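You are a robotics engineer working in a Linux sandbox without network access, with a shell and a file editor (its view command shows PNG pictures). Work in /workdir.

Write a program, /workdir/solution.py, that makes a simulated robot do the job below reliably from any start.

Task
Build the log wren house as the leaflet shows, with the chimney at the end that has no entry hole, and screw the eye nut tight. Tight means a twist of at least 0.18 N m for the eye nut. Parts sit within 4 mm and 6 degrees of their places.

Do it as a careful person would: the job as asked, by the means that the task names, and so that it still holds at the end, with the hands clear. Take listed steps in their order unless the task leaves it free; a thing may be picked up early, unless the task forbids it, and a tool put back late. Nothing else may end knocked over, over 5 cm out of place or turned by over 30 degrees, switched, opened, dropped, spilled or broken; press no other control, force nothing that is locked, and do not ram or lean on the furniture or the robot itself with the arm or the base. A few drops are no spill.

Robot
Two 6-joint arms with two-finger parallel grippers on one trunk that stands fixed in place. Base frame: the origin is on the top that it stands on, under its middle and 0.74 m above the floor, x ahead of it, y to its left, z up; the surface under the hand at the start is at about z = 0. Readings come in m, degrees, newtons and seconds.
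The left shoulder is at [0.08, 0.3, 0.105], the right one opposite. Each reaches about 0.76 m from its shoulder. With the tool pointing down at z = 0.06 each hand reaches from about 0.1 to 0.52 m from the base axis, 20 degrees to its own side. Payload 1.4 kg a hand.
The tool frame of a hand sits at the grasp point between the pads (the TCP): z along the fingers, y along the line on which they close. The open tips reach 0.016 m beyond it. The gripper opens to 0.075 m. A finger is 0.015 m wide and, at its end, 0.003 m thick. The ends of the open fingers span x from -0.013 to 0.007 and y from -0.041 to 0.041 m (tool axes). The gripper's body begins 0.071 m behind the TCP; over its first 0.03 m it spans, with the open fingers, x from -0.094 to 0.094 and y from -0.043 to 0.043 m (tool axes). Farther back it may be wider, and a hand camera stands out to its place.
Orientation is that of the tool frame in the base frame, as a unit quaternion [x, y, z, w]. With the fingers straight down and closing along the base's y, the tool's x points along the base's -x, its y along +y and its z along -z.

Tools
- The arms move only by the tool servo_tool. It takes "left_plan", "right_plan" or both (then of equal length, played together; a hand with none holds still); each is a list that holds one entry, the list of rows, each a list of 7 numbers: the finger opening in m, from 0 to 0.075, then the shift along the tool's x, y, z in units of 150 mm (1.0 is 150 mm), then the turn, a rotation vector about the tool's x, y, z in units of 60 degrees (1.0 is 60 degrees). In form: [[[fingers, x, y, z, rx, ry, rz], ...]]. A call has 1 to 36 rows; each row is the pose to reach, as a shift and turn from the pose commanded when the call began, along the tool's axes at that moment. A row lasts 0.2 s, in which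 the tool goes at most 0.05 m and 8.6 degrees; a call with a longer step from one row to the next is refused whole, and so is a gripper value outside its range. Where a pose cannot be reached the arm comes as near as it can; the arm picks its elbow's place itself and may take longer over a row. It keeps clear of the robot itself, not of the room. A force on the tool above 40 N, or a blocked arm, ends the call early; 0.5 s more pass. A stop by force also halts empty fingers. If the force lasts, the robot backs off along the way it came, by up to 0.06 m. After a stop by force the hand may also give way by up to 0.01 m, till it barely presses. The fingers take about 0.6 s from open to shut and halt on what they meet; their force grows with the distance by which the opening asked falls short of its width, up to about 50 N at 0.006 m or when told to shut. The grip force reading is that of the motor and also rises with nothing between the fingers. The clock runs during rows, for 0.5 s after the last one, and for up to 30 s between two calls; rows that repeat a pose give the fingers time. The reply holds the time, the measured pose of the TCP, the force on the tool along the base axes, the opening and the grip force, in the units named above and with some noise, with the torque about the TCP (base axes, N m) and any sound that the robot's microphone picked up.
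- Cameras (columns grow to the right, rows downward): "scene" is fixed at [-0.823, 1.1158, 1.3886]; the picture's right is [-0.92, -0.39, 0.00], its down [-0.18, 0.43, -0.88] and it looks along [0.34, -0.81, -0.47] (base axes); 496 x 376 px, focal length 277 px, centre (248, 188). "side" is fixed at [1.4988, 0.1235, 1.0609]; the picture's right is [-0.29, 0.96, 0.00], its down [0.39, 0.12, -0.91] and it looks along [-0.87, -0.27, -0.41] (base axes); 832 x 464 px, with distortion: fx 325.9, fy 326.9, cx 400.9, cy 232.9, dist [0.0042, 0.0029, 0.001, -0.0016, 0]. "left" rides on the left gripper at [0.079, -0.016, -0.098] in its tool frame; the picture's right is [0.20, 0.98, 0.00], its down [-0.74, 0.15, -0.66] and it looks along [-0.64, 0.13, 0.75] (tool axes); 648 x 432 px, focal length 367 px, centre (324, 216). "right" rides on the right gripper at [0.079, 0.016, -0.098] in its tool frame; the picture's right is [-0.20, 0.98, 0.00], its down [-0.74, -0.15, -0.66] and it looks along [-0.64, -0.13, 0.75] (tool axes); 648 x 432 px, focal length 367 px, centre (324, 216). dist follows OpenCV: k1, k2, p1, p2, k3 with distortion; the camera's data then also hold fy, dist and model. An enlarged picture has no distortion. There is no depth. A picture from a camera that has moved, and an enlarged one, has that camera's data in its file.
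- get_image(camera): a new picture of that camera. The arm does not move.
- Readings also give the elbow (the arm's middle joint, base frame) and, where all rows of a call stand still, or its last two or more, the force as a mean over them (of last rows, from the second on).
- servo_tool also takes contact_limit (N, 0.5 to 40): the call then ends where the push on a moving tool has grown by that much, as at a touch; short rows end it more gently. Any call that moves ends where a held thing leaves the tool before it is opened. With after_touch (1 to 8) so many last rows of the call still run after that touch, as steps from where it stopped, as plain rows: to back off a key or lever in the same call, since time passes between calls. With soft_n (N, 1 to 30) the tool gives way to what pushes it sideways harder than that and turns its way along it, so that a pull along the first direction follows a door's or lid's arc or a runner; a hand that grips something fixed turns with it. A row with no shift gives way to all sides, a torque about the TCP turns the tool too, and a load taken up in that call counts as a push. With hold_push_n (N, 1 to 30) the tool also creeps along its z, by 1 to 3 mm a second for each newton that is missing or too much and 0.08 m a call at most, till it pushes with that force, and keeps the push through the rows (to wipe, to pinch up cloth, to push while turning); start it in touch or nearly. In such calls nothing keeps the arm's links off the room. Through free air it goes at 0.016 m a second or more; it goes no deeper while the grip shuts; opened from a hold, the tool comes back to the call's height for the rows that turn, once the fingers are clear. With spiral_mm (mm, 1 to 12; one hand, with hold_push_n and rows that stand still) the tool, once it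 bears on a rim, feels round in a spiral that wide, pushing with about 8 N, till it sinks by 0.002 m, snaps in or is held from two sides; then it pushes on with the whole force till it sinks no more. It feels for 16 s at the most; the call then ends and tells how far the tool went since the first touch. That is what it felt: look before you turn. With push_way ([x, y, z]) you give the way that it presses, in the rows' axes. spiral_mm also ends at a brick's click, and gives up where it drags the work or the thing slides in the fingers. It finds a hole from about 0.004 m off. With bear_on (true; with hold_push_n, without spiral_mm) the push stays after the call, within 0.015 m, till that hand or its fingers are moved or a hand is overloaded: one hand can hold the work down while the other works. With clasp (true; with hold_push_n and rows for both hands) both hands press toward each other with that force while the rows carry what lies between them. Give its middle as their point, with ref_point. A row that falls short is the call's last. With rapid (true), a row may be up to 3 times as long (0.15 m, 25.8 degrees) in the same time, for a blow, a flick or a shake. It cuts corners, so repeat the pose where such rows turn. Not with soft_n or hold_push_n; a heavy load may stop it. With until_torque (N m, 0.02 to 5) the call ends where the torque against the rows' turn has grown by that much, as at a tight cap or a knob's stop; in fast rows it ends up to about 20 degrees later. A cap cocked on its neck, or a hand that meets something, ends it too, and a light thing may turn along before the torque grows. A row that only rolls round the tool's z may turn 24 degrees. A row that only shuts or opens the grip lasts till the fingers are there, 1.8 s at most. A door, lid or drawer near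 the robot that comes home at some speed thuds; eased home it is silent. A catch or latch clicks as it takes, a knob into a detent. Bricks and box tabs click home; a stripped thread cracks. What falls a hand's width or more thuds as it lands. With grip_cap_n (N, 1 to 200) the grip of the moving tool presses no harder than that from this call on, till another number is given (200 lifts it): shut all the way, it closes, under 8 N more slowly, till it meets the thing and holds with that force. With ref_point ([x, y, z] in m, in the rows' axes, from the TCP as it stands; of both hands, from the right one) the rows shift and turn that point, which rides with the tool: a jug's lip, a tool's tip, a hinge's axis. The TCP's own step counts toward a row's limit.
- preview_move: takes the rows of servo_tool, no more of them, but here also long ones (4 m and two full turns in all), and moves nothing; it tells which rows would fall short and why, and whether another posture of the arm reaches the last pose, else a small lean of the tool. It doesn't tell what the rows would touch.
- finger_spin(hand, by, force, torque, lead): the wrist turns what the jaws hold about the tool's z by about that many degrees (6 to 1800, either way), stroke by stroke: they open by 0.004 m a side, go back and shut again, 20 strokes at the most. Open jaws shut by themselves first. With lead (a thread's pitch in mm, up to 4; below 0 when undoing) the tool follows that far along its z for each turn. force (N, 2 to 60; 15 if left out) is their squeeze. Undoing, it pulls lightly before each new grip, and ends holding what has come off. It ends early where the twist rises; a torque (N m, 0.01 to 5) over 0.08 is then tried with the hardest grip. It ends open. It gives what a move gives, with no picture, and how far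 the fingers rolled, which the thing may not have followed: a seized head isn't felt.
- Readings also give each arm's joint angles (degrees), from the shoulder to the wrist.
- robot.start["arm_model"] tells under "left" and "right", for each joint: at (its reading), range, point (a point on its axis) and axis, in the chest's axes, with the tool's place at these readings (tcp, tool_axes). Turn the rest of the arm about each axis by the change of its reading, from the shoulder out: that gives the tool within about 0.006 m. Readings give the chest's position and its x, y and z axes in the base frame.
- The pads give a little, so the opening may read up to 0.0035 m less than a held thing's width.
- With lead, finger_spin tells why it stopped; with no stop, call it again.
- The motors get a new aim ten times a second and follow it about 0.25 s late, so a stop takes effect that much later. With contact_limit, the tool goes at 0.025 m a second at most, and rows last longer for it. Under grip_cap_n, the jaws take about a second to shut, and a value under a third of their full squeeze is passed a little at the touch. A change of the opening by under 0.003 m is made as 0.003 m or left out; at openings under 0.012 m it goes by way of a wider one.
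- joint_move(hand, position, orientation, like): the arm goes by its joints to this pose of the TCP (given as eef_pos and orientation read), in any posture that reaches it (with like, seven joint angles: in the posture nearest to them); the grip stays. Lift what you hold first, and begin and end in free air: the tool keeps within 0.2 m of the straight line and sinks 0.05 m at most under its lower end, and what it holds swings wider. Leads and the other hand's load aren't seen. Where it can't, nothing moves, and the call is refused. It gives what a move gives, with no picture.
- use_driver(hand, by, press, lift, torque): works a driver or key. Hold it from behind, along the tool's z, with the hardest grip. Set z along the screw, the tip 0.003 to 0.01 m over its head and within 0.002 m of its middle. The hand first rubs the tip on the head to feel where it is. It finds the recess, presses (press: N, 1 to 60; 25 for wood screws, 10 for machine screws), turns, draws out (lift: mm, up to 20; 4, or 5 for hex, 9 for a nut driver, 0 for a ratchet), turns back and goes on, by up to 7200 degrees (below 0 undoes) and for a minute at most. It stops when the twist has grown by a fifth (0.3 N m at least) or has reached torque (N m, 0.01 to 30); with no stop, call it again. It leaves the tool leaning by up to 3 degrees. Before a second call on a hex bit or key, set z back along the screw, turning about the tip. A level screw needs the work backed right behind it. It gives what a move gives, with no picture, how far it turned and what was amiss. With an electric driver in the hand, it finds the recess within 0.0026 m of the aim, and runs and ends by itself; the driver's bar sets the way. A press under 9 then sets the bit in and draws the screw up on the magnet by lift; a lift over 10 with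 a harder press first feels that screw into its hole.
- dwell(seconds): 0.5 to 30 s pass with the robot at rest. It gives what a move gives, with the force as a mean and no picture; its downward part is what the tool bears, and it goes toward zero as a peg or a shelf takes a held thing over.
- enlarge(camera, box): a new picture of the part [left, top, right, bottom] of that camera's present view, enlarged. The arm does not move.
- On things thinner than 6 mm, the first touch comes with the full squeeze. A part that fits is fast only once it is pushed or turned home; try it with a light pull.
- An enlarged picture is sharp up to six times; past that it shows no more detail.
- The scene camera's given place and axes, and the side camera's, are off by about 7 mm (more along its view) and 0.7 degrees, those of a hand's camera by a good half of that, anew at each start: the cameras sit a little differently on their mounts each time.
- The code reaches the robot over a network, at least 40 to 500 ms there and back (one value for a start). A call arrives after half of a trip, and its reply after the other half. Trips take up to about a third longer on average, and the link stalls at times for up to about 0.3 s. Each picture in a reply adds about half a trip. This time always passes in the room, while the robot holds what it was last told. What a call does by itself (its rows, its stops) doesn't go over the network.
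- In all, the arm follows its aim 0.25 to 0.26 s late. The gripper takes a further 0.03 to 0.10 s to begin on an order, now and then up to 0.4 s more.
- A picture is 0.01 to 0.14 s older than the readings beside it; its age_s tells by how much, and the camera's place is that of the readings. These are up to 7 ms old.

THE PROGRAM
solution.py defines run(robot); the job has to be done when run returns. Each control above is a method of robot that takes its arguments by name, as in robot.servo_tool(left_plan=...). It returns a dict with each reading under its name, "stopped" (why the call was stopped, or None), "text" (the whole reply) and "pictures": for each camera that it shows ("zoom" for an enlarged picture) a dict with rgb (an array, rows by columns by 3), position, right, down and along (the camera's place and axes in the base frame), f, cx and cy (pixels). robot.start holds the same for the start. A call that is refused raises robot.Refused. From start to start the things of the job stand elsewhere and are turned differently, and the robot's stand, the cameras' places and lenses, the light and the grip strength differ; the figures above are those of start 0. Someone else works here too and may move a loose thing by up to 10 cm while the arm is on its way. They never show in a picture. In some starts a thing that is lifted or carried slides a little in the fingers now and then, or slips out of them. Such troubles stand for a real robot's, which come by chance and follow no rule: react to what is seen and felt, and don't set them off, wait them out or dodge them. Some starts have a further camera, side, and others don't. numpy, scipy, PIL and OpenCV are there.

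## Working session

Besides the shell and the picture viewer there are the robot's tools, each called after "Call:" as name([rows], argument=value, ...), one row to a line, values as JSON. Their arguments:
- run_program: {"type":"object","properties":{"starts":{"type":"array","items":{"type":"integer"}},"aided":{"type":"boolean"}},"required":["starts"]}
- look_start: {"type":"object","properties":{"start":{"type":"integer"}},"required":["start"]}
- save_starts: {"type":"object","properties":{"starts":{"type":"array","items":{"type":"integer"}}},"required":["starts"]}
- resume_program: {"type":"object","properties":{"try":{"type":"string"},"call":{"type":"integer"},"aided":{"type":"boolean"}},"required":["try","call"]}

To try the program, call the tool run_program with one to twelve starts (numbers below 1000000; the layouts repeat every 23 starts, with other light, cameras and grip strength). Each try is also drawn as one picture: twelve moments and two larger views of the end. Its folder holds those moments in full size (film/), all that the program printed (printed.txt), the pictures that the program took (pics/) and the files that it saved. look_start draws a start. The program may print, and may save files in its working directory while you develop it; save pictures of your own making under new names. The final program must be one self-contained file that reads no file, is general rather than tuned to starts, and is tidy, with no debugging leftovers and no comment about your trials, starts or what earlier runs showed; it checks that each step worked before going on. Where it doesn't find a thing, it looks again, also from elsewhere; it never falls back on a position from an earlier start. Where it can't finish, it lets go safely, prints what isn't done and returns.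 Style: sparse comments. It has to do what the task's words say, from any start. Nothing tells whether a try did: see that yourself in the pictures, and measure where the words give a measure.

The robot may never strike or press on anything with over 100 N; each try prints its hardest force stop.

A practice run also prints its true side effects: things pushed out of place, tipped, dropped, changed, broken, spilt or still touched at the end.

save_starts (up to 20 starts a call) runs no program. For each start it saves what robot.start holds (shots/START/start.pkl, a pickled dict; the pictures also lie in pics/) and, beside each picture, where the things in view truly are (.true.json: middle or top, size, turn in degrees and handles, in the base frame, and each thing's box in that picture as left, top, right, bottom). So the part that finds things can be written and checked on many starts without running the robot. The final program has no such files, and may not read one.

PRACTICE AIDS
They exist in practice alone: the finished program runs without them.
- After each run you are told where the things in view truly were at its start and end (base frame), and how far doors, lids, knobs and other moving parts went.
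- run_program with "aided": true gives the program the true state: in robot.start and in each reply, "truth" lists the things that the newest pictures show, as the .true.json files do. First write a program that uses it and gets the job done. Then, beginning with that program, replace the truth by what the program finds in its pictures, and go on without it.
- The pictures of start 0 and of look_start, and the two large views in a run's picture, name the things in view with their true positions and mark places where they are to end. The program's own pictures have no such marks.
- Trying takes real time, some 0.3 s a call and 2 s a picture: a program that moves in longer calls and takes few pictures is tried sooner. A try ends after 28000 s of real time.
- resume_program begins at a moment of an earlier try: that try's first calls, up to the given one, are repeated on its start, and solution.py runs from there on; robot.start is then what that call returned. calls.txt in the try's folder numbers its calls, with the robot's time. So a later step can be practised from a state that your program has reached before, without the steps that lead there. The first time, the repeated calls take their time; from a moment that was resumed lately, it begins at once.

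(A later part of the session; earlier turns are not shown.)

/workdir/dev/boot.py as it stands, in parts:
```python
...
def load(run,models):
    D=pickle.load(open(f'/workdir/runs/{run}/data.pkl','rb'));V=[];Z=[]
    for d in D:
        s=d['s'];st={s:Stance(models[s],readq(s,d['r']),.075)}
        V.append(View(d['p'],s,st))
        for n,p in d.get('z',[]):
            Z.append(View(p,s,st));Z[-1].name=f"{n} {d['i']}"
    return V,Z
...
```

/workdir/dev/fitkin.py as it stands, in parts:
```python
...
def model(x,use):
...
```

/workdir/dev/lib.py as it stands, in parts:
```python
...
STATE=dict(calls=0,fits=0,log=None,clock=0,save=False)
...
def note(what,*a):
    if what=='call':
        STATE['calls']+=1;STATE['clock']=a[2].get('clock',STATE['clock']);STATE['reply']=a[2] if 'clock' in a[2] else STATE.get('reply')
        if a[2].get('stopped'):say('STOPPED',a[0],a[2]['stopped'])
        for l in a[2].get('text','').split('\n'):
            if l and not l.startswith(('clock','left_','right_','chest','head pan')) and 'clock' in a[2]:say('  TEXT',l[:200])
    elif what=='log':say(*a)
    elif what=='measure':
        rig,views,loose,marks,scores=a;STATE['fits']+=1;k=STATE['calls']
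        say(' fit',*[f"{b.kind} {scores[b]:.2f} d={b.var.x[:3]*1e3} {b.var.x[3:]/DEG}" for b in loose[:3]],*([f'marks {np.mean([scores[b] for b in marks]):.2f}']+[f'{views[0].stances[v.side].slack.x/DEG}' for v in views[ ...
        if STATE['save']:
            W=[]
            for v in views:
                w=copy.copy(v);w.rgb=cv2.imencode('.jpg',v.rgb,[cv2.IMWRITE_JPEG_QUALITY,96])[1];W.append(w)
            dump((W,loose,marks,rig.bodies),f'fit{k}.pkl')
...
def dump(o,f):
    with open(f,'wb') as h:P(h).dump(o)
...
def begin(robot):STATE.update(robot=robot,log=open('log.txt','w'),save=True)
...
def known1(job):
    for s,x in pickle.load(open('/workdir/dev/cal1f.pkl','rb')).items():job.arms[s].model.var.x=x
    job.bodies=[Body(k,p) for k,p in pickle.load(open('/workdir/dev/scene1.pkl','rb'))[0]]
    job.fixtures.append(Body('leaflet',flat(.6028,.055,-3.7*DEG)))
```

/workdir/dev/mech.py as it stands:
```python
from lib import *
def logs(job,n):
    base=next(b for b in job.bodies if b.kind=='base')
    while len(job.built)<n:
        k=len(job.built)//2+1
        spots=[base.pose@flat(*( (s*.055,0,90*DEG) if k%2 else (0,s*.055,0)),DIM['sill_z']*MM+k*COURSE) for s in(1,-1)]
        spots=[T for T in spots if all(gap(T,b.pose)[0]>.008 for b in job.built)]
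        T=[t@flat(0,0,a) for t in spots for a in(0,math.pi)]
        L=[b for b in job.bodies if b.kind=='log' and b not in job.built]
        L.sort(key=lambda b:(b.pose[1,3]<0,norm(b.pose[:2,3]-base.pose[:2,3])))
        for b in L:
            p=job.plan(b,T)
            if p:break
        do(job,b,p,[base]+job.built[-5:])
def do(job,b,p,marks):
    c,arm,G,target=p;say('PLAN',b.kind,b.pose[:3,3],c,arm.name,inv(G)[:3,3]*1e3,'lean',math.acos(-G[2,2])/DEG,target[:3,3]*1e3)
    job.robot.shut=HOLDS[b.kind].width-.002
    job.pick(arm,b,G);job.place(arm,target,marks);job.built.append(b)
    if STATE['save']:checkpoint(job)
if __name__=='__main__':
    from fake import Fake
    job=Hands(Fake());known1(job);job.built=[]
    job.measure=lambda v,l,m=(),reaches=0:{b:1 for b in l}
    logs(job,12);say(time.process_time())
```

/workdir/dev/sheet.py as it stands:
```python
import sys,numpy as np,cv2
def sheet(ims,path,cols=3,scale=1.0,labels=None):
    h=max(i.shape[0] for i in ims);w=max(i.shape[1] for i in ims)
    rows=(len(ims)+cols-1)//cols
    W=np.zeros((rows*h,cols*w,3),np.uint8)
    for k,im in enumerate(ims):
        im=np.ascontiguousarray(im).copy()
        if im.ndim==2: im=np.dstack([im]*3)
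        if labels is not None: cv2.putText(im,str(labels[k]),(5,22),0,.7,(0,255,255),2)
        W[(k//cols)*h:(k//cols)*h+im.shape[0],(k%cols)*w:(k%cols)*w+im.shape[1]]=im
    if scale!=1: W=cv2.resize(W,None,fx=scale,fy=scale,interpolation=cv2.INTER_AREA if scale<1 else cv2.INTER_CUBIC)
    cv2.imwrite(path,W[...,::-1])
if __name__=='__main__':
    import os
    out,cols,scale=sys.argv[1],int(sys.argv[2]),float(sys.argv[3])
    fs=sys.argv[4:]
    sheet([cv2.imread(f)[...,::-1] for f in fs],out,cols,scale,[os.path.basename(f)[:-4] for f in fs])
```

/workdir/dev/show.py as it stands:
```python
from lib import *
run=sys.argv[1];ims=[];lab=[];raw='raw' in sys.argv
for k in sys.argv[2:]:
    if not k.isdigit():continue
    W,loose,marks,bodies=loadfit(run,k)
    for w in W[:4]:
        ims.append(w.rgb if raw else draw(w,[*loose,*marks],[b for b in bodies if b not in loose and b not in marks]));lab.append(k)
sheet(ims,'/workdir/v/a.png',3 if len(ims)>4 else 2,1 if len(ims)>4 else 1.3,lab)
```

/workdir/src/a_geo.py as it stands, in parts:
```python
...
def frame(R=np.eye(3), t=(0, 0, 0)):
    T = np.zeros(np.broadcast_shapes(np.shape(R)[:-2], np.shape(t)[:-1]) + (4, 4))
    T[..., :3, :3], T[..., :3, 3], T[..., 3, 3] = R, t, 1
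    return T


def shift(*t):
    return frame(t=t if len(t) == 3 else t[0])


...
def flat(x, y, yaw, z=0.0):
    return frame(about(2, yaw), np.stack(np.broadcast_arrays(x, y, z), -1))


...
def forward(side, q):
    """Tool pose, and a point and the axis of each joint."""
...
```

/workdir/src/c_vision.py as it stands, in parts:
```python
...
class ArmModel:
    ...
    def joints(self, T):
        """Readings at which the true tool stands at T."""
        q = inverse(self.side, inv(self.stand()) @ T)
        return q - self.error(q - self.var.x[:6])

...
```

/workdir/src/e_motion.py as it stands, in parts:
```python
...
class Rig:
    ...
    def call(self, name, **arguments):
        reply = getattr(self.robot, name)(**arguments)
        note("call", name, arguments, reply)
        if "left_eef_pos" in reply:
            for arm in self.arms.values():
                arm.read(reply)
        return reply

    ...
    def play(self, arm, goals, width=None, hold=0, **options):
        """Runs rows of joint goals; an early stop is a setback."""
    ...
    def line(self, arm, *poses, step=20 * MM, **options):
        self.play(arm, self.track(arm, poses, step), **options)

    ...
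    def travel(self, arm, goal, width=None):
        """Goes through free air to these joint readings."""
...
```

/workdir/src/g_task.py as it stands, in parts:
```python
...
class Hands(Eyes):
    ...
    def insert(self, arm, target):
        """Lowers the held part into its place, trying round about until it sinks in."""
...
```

```bash
cd /workdir && sed -i "s/'chest','head pan'/'chest','head pan','left joints','right joints'/" dev/lib.py && head -12 runs/007_start1/log.txt | cut -c1-170; sed -n 26,60p runs/007_start1/log.txt | cut -c1-170; cd dev && python show.py 009 54 75 84
```

```text
jm 2.5 [-1.7 -0.7  0.1] [-0.2  0.6 -0.5]
jm 3.8 [-1.7 -0.7  0. ] [-0.2  0.6 -0.5]
jm 5.1 [-1.7 -0.6  0. ] [-0.2  0.6 -0.5]
jm 6.5 [-1.8 -0.6  0. ] [-0.2  0.6 -0.5]
[0, 0, -30] [-6.   1.8  2.5] [ 0.   1.3 -0.5] | [-3.1 -0.4  0.7] [-0.2  0.3 -0.6] | [-3.2 -0.3  0.7] [-0.2  0.3 -0.6] [ 1.5 -0.3  1.2]
[1, 0, 0] [-3.8 -0.2  0.1] [-0.1  0.5 -0.5] | [-3.3 -0.1  0.6] [-0.2  0.3 -0.5] | [-3.2 -0.2  0.6] [-0.2  0.3 -0.5] [-3.2  1.7 -1. ]
[1, 0, 0] [-3.5 -0.2  0.2] [-0.1  0.3 -0.3] | [-3.3 -0.1 -0.2] [-0.1  0.5 -0.3] | [-3.1 -0.2 -0.2] [-0.1  0.3 -0.3] [-3.4  1.4 -0.8]
[1, 0, 0] [-2.2 -0.4  0.3] [-0.2  0.3 -0.2] | [-2.1 -0.4  0.3] [-0.2  0.3 -0.2] | [-2.  -0.5  0.4] [-0.2  0.3 -0.2] [-3.4  1.6 -1. ]
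[1, 0, 0] [-2.4 -0.2 -0.2] [-0.2  0.3 -0.1] | [-2.2 -0.3 -0.1] [-0.2  0.3 -0.1] | [-2.1 -0.3 -0.1] [-0.2  0.3 -0.1] [-3.5  1.  -0.9]
[-1, 0, 0] [-1.1 -0.5  0.4] [-0.2  0.2 -0.1] | [-1.  -0.5  0.4] [-0.2  0.2 -0.1] | [-1.  -0.4  0.4] [-0.2  0.2 -0.1] [-0.2  0.   0.8]
[-1, 0, 0] [-0.5 -0.5  0.4] [-0.2  0.2 -0.2] | [-0.6 -0.5  0.4] [-0.2  0.2 -0.2] | [-0.5 -0.5  0.5] [-0.2  0.2 -0.2] [ 2.6 -1.2  0.7]
[-1, 0, 0] [-0.3 -0.4  0.1] [-0.1  0.3 -0.2] | [-0.4 -0.4  0.1] [-0.1  0.3 -0.2] | [-0.4 -0.4  0. ] [-0.1  0.3 -0.2] [ 3.2 -1.6  0.3]
[3, 0, 0] [-1.5 -0.3  0.2] [-0.1  0.2 -0.1] | [-0.9 -0.6  0.4] [-0.1  0.1 -0.1] | [-0.7 -0.7  0.5] [-0.1  0.1 -0.1] [-3.2  1.3 -1. ]
[-3, 0, 0] [-0.2 -0.4  0. ] [-0.1  0.3 -0.2] | [-0.3 -0.4  0. ] [ 0.   0.3 -0.2] | [-0.4 -0.3  0. ] [ 0.   0.3 -0.2] [ 3.2 -1.4  0.8]
[0, 3, 0] [-0.2 -1.4 -0.5] [0.  0.3 0.1] | [-0.3 -1.3 -0.5] [0.  0.3 0.1] | [-0.3 -1.3 -0.5] [0.  0.3 0.1] [ 3.  -1.9  0.6]
[0, -3, 0] [-1.   0.3 -0.5] [ 0.   0.5 -0.2] | [-1.1  0.3 -0.5] [ 0.   0.5 -0.2] | [-1.1  0.3 -0.5] [ 0.   0.5 -0.2] [ 1.1 -0.1 -0. ]
[0, 0, 3] [ 0.8 -0.4 -1.6] [-0.1  0.  -0.1] | [ 0.9 -0.5 -1.5] [-0.2  0.  -0.1] | [ 1.  -0.5 -1.4] [-0.2  0.  -0.1] [-0.9  0.6 -1.4]
[0, 0, -3] [-0.7  0.  -0.3] [ 0.   0.3 -0.2] | [-0.7  0.1 -0.4] [ 0.   0.3 -0.2] | [-0.8  0.1 -0.4] [ 0.   0.3 -0.2] [ 2.1 -0.8  0.9]
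[10, 0, 0] [-0.8 -1.  -0.1] [-0.2 -0.1  0.3] | [-0.3 -1.2  0. ] [-0.2 -0.1  0.3] | [-0.3 -1.3  0. ] [-0.2 -0.1  0.3] [-3.5  1.2 -1.1]
[-10, 0, 0] [-0.6  0.1 -0.6] [ 0.   0.5 -0.2] | [-1.   0.1 -0.8] [ 0.1  0.5 -0.2] | [-1.1  0.2 -0.8] [ 0.1  0.5 -0.2] [ 3.7 -1.1  0.6]
[0, 10, 0] [-1.6 -0.9 -1. ] [0.1 0.5 0.6] | [-1.5 -0.7 -1.1] [0.1 0.5 0.5] | [-1.6 -0.6 -1.2] [0.1 0.5 0.5] [ 3.3 -2.   0.6]
[0, -10, 0] [-2.1  0.5  0. ] [-0.1  0.1 -0.6] | [-2.   0.3  0. ] [-0.1  0.1 -0.3] | [-1.9  0.2  0.1] [-0.1  0.1 -0.3] [-3.   1.9 -1. ]
[0, 0, 10] [ 1.1 -1.9 -0.7] [-0.3 -0.5 -0.5] | [ 0.2 -1.3 -0.3] [-0.2 -0.2 -0.3] | [ 0.3 -1.4 -0.2] [-0.2 -0.2 -0.3] [-1.8  1.3 -1.5]
[0, 0, -10] [-2.8  0.3  2.2] [ 0.1  0.5 -0.5] | [-2.1  0.   1.9] [ 0.   0.2 -0.5] | [-2.1  0.   1.8] [ 0.   0.2 -0.3] [-0.4  0.5  1.4]
[0, 0, 0] [-2.2  0.   1.8] [ 0.   0.2 -0.3] | [-2.2  0.1  1.7] [ 0.   0.3 -0.3] | [-2.3  0.1  1.6] [ 0.   0.3 -0.3] [-0.5  0.5  0.9]
[0, 0, 0] [-2.3  0.1  1.6] [ 0.   0.3 -0.3] | [-2.3  0.1  1.5] [ 0.   0.3 -0.3] | [-2.3  0.1  1.5] [ 0.   0.3 -0.3] [-0.6  0.4  0.6]
up [ 0.7 -1.2 -1. ] [-0.1  0.  -0.3]
down [-1.6  0.3  0.9] [ 0.2  0.6 -0.3] [3.9, -2.9, 1.3]
down [-1.8 -0.1  0.9] [ 0.1  0.5 -0.3] [3.0, -2.1, 0.9]
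down [-1.2  0.   1.7] [ 0.1  0.5 -0.3] [1.5, -1.3, 1.8]
down [-1.2  0.5  1.7] [ 0.1  0.3 -0.2] [0.6, -0.9, 1.2]
down [-1.1  0.   2.2] [ 0.   0.2 -0.3] [-0.2, 0.1, 1.7]
down [-1.7 -0.3  2. ] [ 0.   0.3 -0.3] [-0.4, 0.2, 2.4]
up [ 0.8 -2.5 -2.5] [-0.1  0.  -0.3]
down [-1.4 -1.1 -0.4] [ 0.1  0.5 -0.3] [3.1, -0.7, 0.6]
down [-2.2 -0.2 -0.2] [ 0.2  0.6 -0.2] [3.5, -1.3, 0.8]
down [-1.7 -0.8  0.7] [ 0.1  0.5 -0.3] [2.7, -0.9, 0.1]
down [-1.7  0.1  0.7] [ 0.1  0.5 -0.2] [1.7, -0.3, 2.1]
down [-2.   0.3  0.8] [ 0.1  0.5 -0.1] [1.5, -0.3, 1.9]
down [-2.3 -0.1  1.2] [ 0.1  0.3 -0.2] [0.8, -0.3, 1.5]
```

View /workdir/v/a.png

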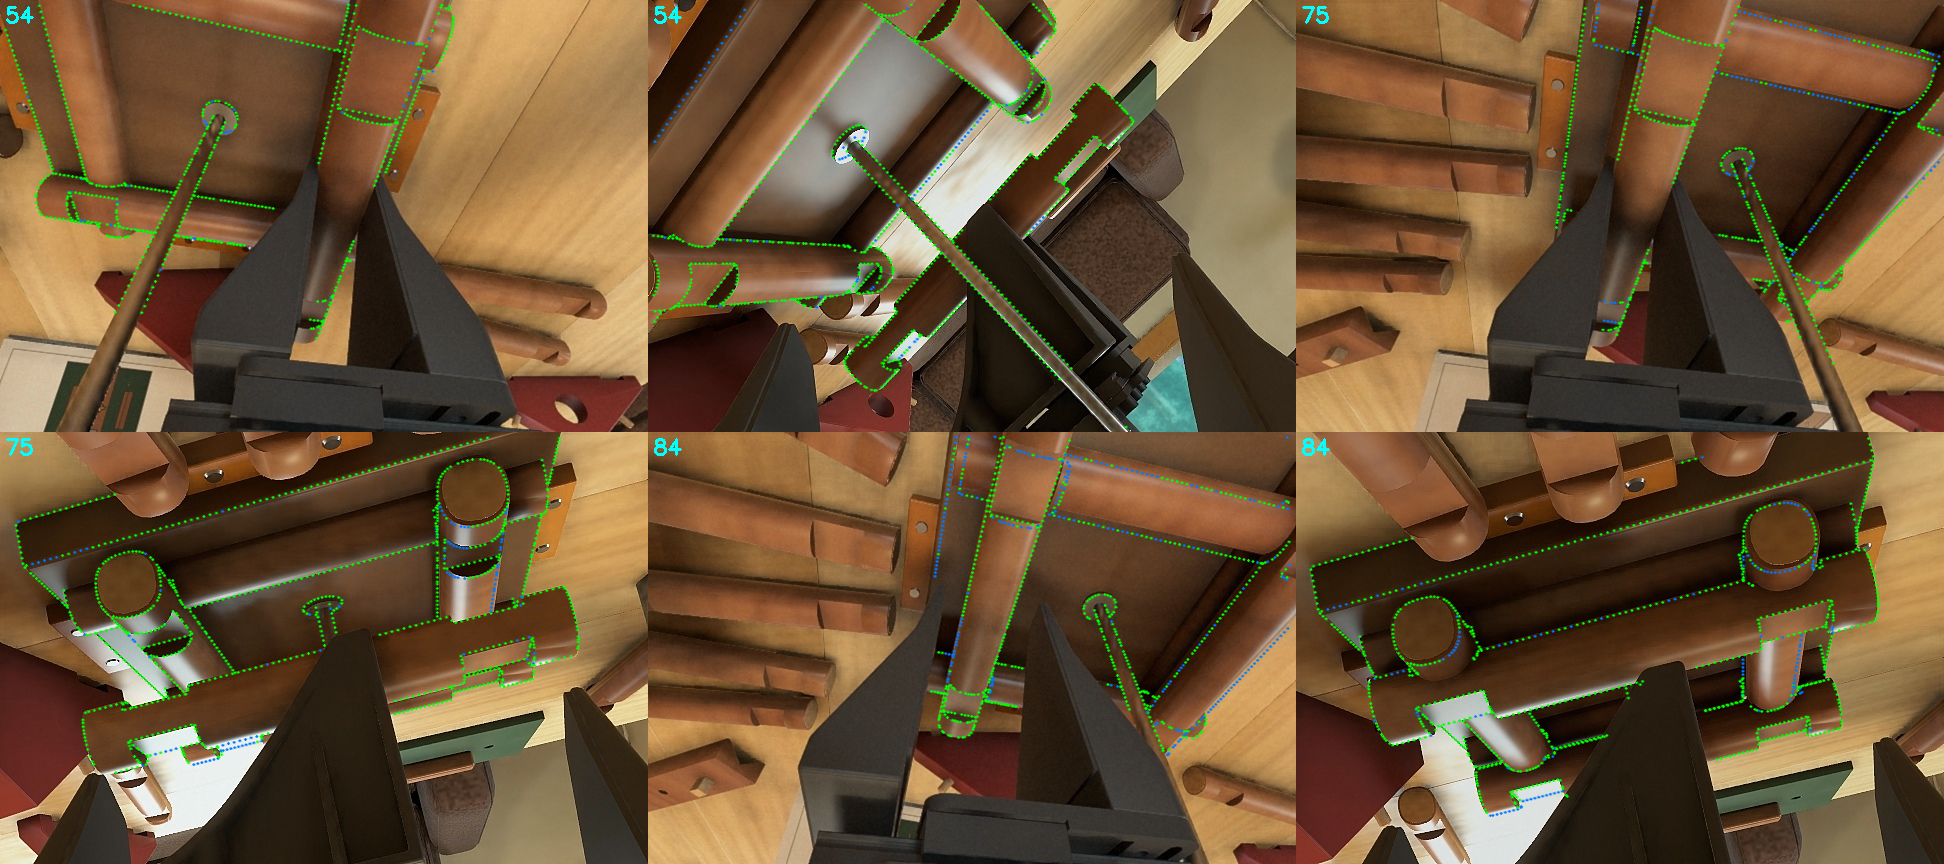

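```bash
cd /workdir && cat > solution.py <<'E'
import sys;sys.path.insert(0,'/workdir/dev')
from mech import *
def run(robot):
    begin(robot);job=Hands(robot);known1(job);arm=job.arms[1];D=[]
    rng=np.random.default_rng(1)
    def rec(tag):
        r=STATE['reply'];D.append((tag,arm.goal.copy(),arm.aim.copy(),arm.q.copy(),arm.way.copy(),r['left_ft_force'],r['left_ft_torque']))
    Arm.learn=lambda s:None
    for k in range(14):
        T=flat(.33+rng.uniform(-.05,.05),.17+rng.uniform(0,.03),rng.uniform(-2.2,.3),.13)@frame(DOWN)
        job.travel(arm,arm.model.joints(T),.03);rec('arrive')
        job.call('dwell',seconds=.6);rec('dwell')
        step=(10,3)[k%2]*MM
        for dz in(-20,-30,-20,-30,-21,-23,-25,-27,-29):
            job.line(arm,shift(0,0,dz*MM)@T,step=step,hold=1);rec(f'z{dz}')
        job.call('dwell',seconds=.6);rec('dwell')
        for j in range(3):
            arm.droop=arm.droop+(arm.goal-arm.q)*.7;job.play(arm,[arm.goal],hold=1);rec('trim')
        arm.droop=np.zeros(6)
    pickle.dump(D,open('moves.pkl','wb'))
E
```

```text
(no output)
```

Call:
run_program(starts=[1])

```text
start 1: the program ran to its end; ended at 333 s after 211 calls; force stops 0; side effects: none; picture: runs/010_start1/film.png
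truly, at the start (base frame, m): notched log middle [0.155, 0.242, 0.011], turned -105.0 degrees; notched log middle [0.271, 0.212, 0.011], turned -100.0 degrees; notched log middle [0.322, 0.227, 0.011], turned -90.0 degrees; notched log middle [0.376, 0.213, 0.011], turned -86.0 degrees; notched log middle [0.149, -0.119, 0.011], turned 66.0 degrees; notched log middle [0.43, 0.221, 0.011], turned -91.0 degrees; notched log middle [0.485, 0.241, 0.011], turned -101.0 degrees; notched log middle [0.267, -0.157, 0.011], turned -107.0 degrees; notched log middle [0.479, -0.209, 0.011], turned -82.0 degrees; notched log middle [0.329, -0.159, 0.011], turned -91.0 degrees; notched log middle [0.377, -0.158, 0.011], turned -84.0 degrees; notched log middle [0.429, -0.195, 0.011], turned -89.0 degrees; entry gable middle [0.568, 0.364, 0.035], turned -78.0 degrees; plain gable middle [0.472, 0.022, 0.035], turned -76.0 degrees; roof board middle [0.299, 0.388, 0.011], turned -95.0 degrees; roof board middle [0.224, -0.323, 0.011], turned 87.0 degrees
truly, at the end (base frame, m): notched log middle [0.155, 0.242, 0.011], turned -105.0 degrees; notched log middle [0.271, 0.212, 0.011], turned -100.0 degrees; notched log middle [0.322, 0.227, 0.011], turned -90.0 degrees; notched log middle [0.376, 0.213, 0.011], turned -86.0 degrees; notched log middle [0.149, -0.119, 0.011], turned 66.0 degrees; notched log middle [0.43, 0.221, 0.011], turned -91.0 degrees; notched log middle [0.485, 0.241, 0.011], turned -101.0 degrees; notched log middle [0.267, -0.157, 0.011], turned -107.0 degrees; notched log middle [0.479, -0.209, 0.011], turned -82.0 degrees; notched log middle [0.329, -0.159, 0.011], turned -91.0 degrees; notched log middle [0.377, -0.158, 0.011], turned -84.0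 degrees; notched log middle [0.429, -0.195, 0.011], turned -89.0 degrees; entry gable middle [0.568, 0.364, 0.035], turned -78.0 degrees; plain gable middle [0.472, 0.022, 0.035], turned -76.0 degrees; roof board middle [0.299, 0.388, 0.011], turned -95.0 degrees; roof board middle [0.224, -0.323, 0.011], turned 87.0 degrees
```

```bash
cd /workdir/dev && cat > t17.py <<'E'
from lib import *
D=pickle.load(open(glob.glob('/workdir/runs/010*/moves.pkl')[0],'rb'))
for t,g,a,q,w,f,tq in D[:45]:
    print(f'{t:7}',(q-g)/DEG,(q-a)/DEG,w.astype(int),(forward(1,q)[0]-forward(1,g)[0])[:3,3].round(4)*1e3)
E=np.array([(forward(1,q)[0]-forward(1,g)[0])[:3,3]*1e3 for t,g,a,q,w,f,tq in D]).reshape(14,15,3)
print(np.sqrt((E**2).mean(0)).T)
J=np.array([(q-g)/DEG for t,g,a,q,w,f,tq in D]).reshape(14,15,6);print(np.sqrt((J**2).mean(0)).T)
E
python t17.py
```

```text
arrive  [ 0.24 -0.25  0.21 -0.04 -0.48  0.01] [ 0.26 -0.13  0.13  0.32  0.02 -0.46] [-1 -1  1 -1 -1  1] [-0.9  0.3 -0.1]
dwell   [ 0.24 -0.25  0.21 -0.04 -0.48  0.01] [ 0.26 -0.13  0.13  0.32  0.02 -0.46] [-1 -1  1 -1 -1  1] [-0.9  0.3 -0.1]
z-20    [ 0.01 -0.34  0.21  0.02 -0.49  0.01] [ 0.06 -0.46  0.13  0.38  0.02 -0.43] [-1  1  1 -1 -1  1] [-1.6 -0.7  0.3]
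z-30    [-0.02 -0.02  0.02 -0.11 -0.5  -0.04] [-0.   -0.14 -0.06  0.25  0.01  0.43] [-1  1  1 -1 -1 -1] [-0.5 -1.5 -0.3]
z-20    [ 0.11 -0.03  0.29 -0.33 -0.48 -0.09] [ 0.12  0.09  0.37 -0.69  0.02  0.37] [-1 -1 -1  1 -1 -1] [-0.4 -0.7 -1.5]
z-30    [ 0.04  0.03 -0.04  0.11 -0.47 -0.11] [ 0.06 -0.09 -0.12  0.47  0.04  0.36] [-1  1  1 -1 -1 -1] [-0.9 -0.9 -0.3]
z-21    [ 0.01 -0.29  0.51 -0.31 -0.47 -0.06] [ 0.02 -0.17  0.59 -0.67  0.04  0.4 ] [-1 -1 -1  1 -1 -1] [-1.6 -0.6 -1.2]
z-23    [-0.01 -0.04  0.08  0.03 -0.49 -0.13] [-0.   -0.16  0.    0.39  0.01  0.33] [-1  1  1 -1 -1 -1] [-1.3 -1.  -0.5]
z-25    [-0.06  0.04 -0.3   0.32 -0.48 -0.15] [-0.04 -0.08 -0.38  0.68  0.03  0.31] [-1  1  1 -1 -1 -1] [-0.9 -1.5  0.8]
z-27    [-0.07  0.12 -0.22  0.24 -0.46 -0.15] [-0.06 -0.   -0.3   0.6   0.05  0.31] [-1  1  1 -1 -1 -1] [-0.9 -1.5  0.1]
z-29    [-0.13  0.05  0.17  0.03 -0.47 -0.18] [-0.11 -0.07  0.09  0.39  0.03  0.29] [-1  1  1 -1 -1 -1] [-1.9 -1.3 -1.3]
dwell   [-0.15  0.07  0.17  0.01 -0.45 -0.19] [-0.14 -0.05  0.09  0.37  0.05  0.28] [-1  1  1 -1 -1 -1] [-1.8 -1.4 -1.4]
trim    [-0.08  0.03  0.17 -0.01 -0.37 -0.16] [-0.17 -0.03  0.21  0.35 -0.19  0.18] [-1  1  1 -1 -1 -1] [-1.5 -0.9 -1.2]
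trim    [ 0.06  0.1  -0.12 -0.01 -0.37 -0.16] [-0.08  0.05  0.04  0.35 -0.45  0.06] [-1  1  1 -1 -1 -1] [ 0.  -0.9 -0.2]
trim    [-0.    0.12 -0.14 -0.   -0.2  -0.2 ] [-0.1   0.15 -0.07  0.35 -0.54 -0.08] [-1  1  1 -1 -1 -1] [ 0.1 -0.8 -0.1]
arrive  [-0.04 -0.17  0.22 -0.1  -0.36  0.28] [-0.06 -0.29  0.3  -0.46  0.13  0.75] [ 1  1 -1  1 -1 -1] [-0.8 -0.8 -0.1]
dwell   [-0.02 -0.16  0.2  -0.11 -0.36  0.16] [-0.04 -0.28  0.28 -0.47  0.13  0.63] [ 1  1 -1  1 -1 -1] [-0.7 -0.8 -0.1]
z-20    [-0.01 -0.09 -0.14  0.09 -0.36  0.06] [-0.02  0.05 -0.22  0.45  0.13  0.55] [ 1 -1  1 -1 -1 -1] [-0.2 -1.1  1. ]
z-30    [-0.06 -0.14  0.21 -0.2  -0.35  0.05] [-0.05 -0.27  0.13  0.16  0.14  0.55] [ 1  1  1 -1 -1 -1] [-0.6 -1.2 -0.3]
z-20    [-0.03  0.06 -0.3   0.24 -0.35  0.06] [-0.03  0.19 -0.22 -0.12  0.14  0.55] [ 1 -1 -1  1 -1 -1] [-0.2 -1.2  0.9]
z-30    [-0.01 -0.05  0.17 -0.2  -0.41  0.03] [-0.   -0.18  0.09  0.16  0.09  0.53] [ 1  1  1 -1 -1 -1] [-0.4 -1.1 -0.6]
z-21    [-0.04 -0.02  0.12 -0.15 -0.38 -0.04] [-0.04  0.11  0.2  -0.51  0.11  0.45] [ 1 -1 -1  1 -1 -1] [-0.5 -1.3 -0.6]
z-23    [ 0.1   0.04 -0.27  0.14 -0.4  -0.05] [ 0.1   0.16 -0.35  0.5   0.09  0.44] [ 1 -1  1 -1 -1 -1] [ 0.2 -0.8  0.8]
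z-25    [ 0.02  0.12 -0.57  0.41 -0.4  -0.09] [ 0.03  0.23 -0.65  0.77  0.09  0.41] [ 1 -1  1 -1 -1 -1] [ 0.1 -1.3  1.6]
z-27    [ 0.07  0.06 -0.42  0.43 -0.4  -0.02] [ 0.08  0.16 -0.5   0.79  0.1   0.48] [ 1 -1  1 -1 -1 -1] [-0.3 -0.7  1.3]
z-29    [ 0.    0.05 -0.15  0.15 -0.4  -0.05] [ 0.01 -0.07 -0.23  0.51  0.09  0.45] [ 1  1  1 -1 -1 -1] [-0.5 -1.1  0.2]
dwell   [-0.01  0.05 -0.11  0.1  -0.4  -0.06] [-0.   -0.07 -0.19  0.46  0.09  0.44] [ 1  1  1 -1 -1 -1] [-0.5 -1.2  0.1]
trim    [-0.    0.06  0.22 -0.12 -0.28 -0.05] [-0.03 -0.03  0.06  0.31 -0.07  0.38] [ 1  1  1 -1 -1 -1] [-0.8 -0.6 -1.4]
trim    [ 0.08  0.07  0.14 -0.19 -0.28 -0.01] [ 0.06  0.03  0.13  0.16 -0.26  0.38] [ 1  1  1 -1 -1 -1] [-0.  -0.4 -1.2]
trim    [ 0.08  0.05  0.12 -0.18 -0.28 -0.01] [ 0.11  0.06  0.21  0.04 -0.46  0.37] [ 1  1  1 -1 -1 -1] [-0.  -0.4 -1. ]
arrive  [ 0.02 -0.08  0.18 -0.22 -0.33  0.11] [ 0.    0.04  0.26 -0.58  0.17  0.58] [ 1 -1 -1  1 -1 -1] [-0.1 -0.8 -0.5]
dwell   [ 0.01 -0.09  0.19 -0.22 -0.33  0.1 ] [-0.01  0.03  0.27 -0.58  0.17  0.57] [ 1 -1 -1  1 -1 -1] [-0.2 -0.8 -0.5]
z-20    [-0.14 -0.07  0.16 -0.05 -0.3  -0.13] [-0.14  0.06  0.08  0.31  0.2   0.36] [ 1 -1  1 -1 -1 -1] [-1.2 -1.4 -0.3]
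z-30    [-0.02 -0.04  0.17 -0.13 -0.34 -0.12] [-0.02 -0.18  0.09  0.23  0.16  0.38] [ 1  1  1 -1 -1 -1] [-0.7 -1.  -0.6]
z-20    [ 0.11 -0.08  0.31 -0.28 -0.39 -0.13] [ 0.11  0.05  0.39 -0.64  0.11  0.36] [ 1 -1 -1  1 -1 -1] [-0.4 -0.5 -1. ]
z-30    [-0.01  0.1  -0.32  0.39 -0.36 -0.18] [-0.   -0.05 -0.4   0.75  0.14  0.31] [ 1  1  1 -1 -1 -1] [-0.8 -1.   0.9]
z-21    [-0.01 -0.09  0.12 -0.06 -0.41 -0.18] [-0.01  0.04  0.2  -0.42  0.1   0.31] [ 1 -1 -1  1 -1 -1] [-0.9 -1.1 -0.1]
z-23    [-0.01 -0.14  0.19 -0.06 -0.41 -0.19] [-0.01 -0.02  0.11  0.3   0.1   0.3 ] [ 1 -1  1 -1 -1 -1] [-1.1 -1.  -0.1]
z-25    [-0.08 -0.13  0.18 -0.16 -0.35 -0.21] [-0.08 -0.03  0.1   0.2   0.15  0.28] [ 1 -1  1 -1 -1 -1] [-0.8 -1.4 -0.2]
z-27    [-0.14 -0.08  0.04  0.04 -0.35 -0.35] [-0.14 -0.2  -0.04  0.4   0.15  0.14] [ 1  1  1 -1 -1 -1] [-1.2 -1.7  0.2]
z-29    [-0.14 -0.07 -0.03  0.08 -0.35 -0.35] [-0.14 -0.22 -0.11  0.44  0.15  0.14] [ 1  1  1 -1 -1 -1] [-1.1 -1.8  0.5]
dwell   [-0.14 -0.06 -0.02  0.07 -0.35 -0.35] [-0.14 -0.2  -0.1   0.43  0.15  0.14] [ 1  1  1 -1 -1 -1] [-1.1 -1.8  0.4]
trim    [ 0.05  0.13  0.04 -0.   -0.37 -0.26] [-0.07 -0.04 -0.06  0.41 -0.11 -0.04] [ 1  1  1 -1 -1 -1] [-0.6 -0.8 -0.9]
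trim    [ 0.04  0.07  0.01 -0.05 -0.31 -0.26] [-0.04 -0.01 -0.06  0.36 -0.31 -0.23] [ 1  1  1 -1 -1 -1] [-0.3 -0.8 -0.5]
trim    [-0.07  0.12 -0.04  0.01 -0.14 -0.2 ] [-0.13  0.09 -0.11  0.38 -0.36 -0.35] [ 1  1  1 -1 -1 -1] [-0.3 -0.9 -0.5]
[[0.86 0.86 0.85 0.77 0.69 0.64 0.94 0.87 0.68 0.92 0.96 0.93 0.83 0.5  0.49]
 [0.6  0.61 0.71 0.83 0.73 0.72 0.78 0.65 0.78 0.77 0.87 0.89 0.65 0.72 0.87]
 [0.48 0.44 0.52 0.52 0.75 0.6  1.1  0.64 0.78 0.76 0.59 0.63 0.84 0.58 0.6 ]]
[[0.13 0.13 0.08 0.08 0.11 0.08 0.08 0.1  0.07 0.08 0.1  0.1  0.06 0.06 0.08]
 [0.17 0.18 0.12 0.14 0.1  0.12 0.13 0.11 0.12 0.14 0.15 0.15 0.1  0.08 0.11]
 [0.23 0.23 0.15 0.21 0.23 0.22 0.31 0.19 0.27 0.3  0.24 0.25 0.17 0.12 0.16]
 [0.15 0.15 0.13 0.19 0.19 0.19 0.22 0.14 0.21 0.21 0.16 0.17 0.13 0.13 0.15]
 [0.25 0.25 0.26 0.27 0.28 0.28 0.3  0.3  0.29 0.29 0.29 0.29 0.25 0.22 0.17]
 [0.15 0.13 0.08 0.12 0.17 0.18 0.18 0.18 0.18 0.22 0.2  0.2  0.18 0.19 0.18]]
```

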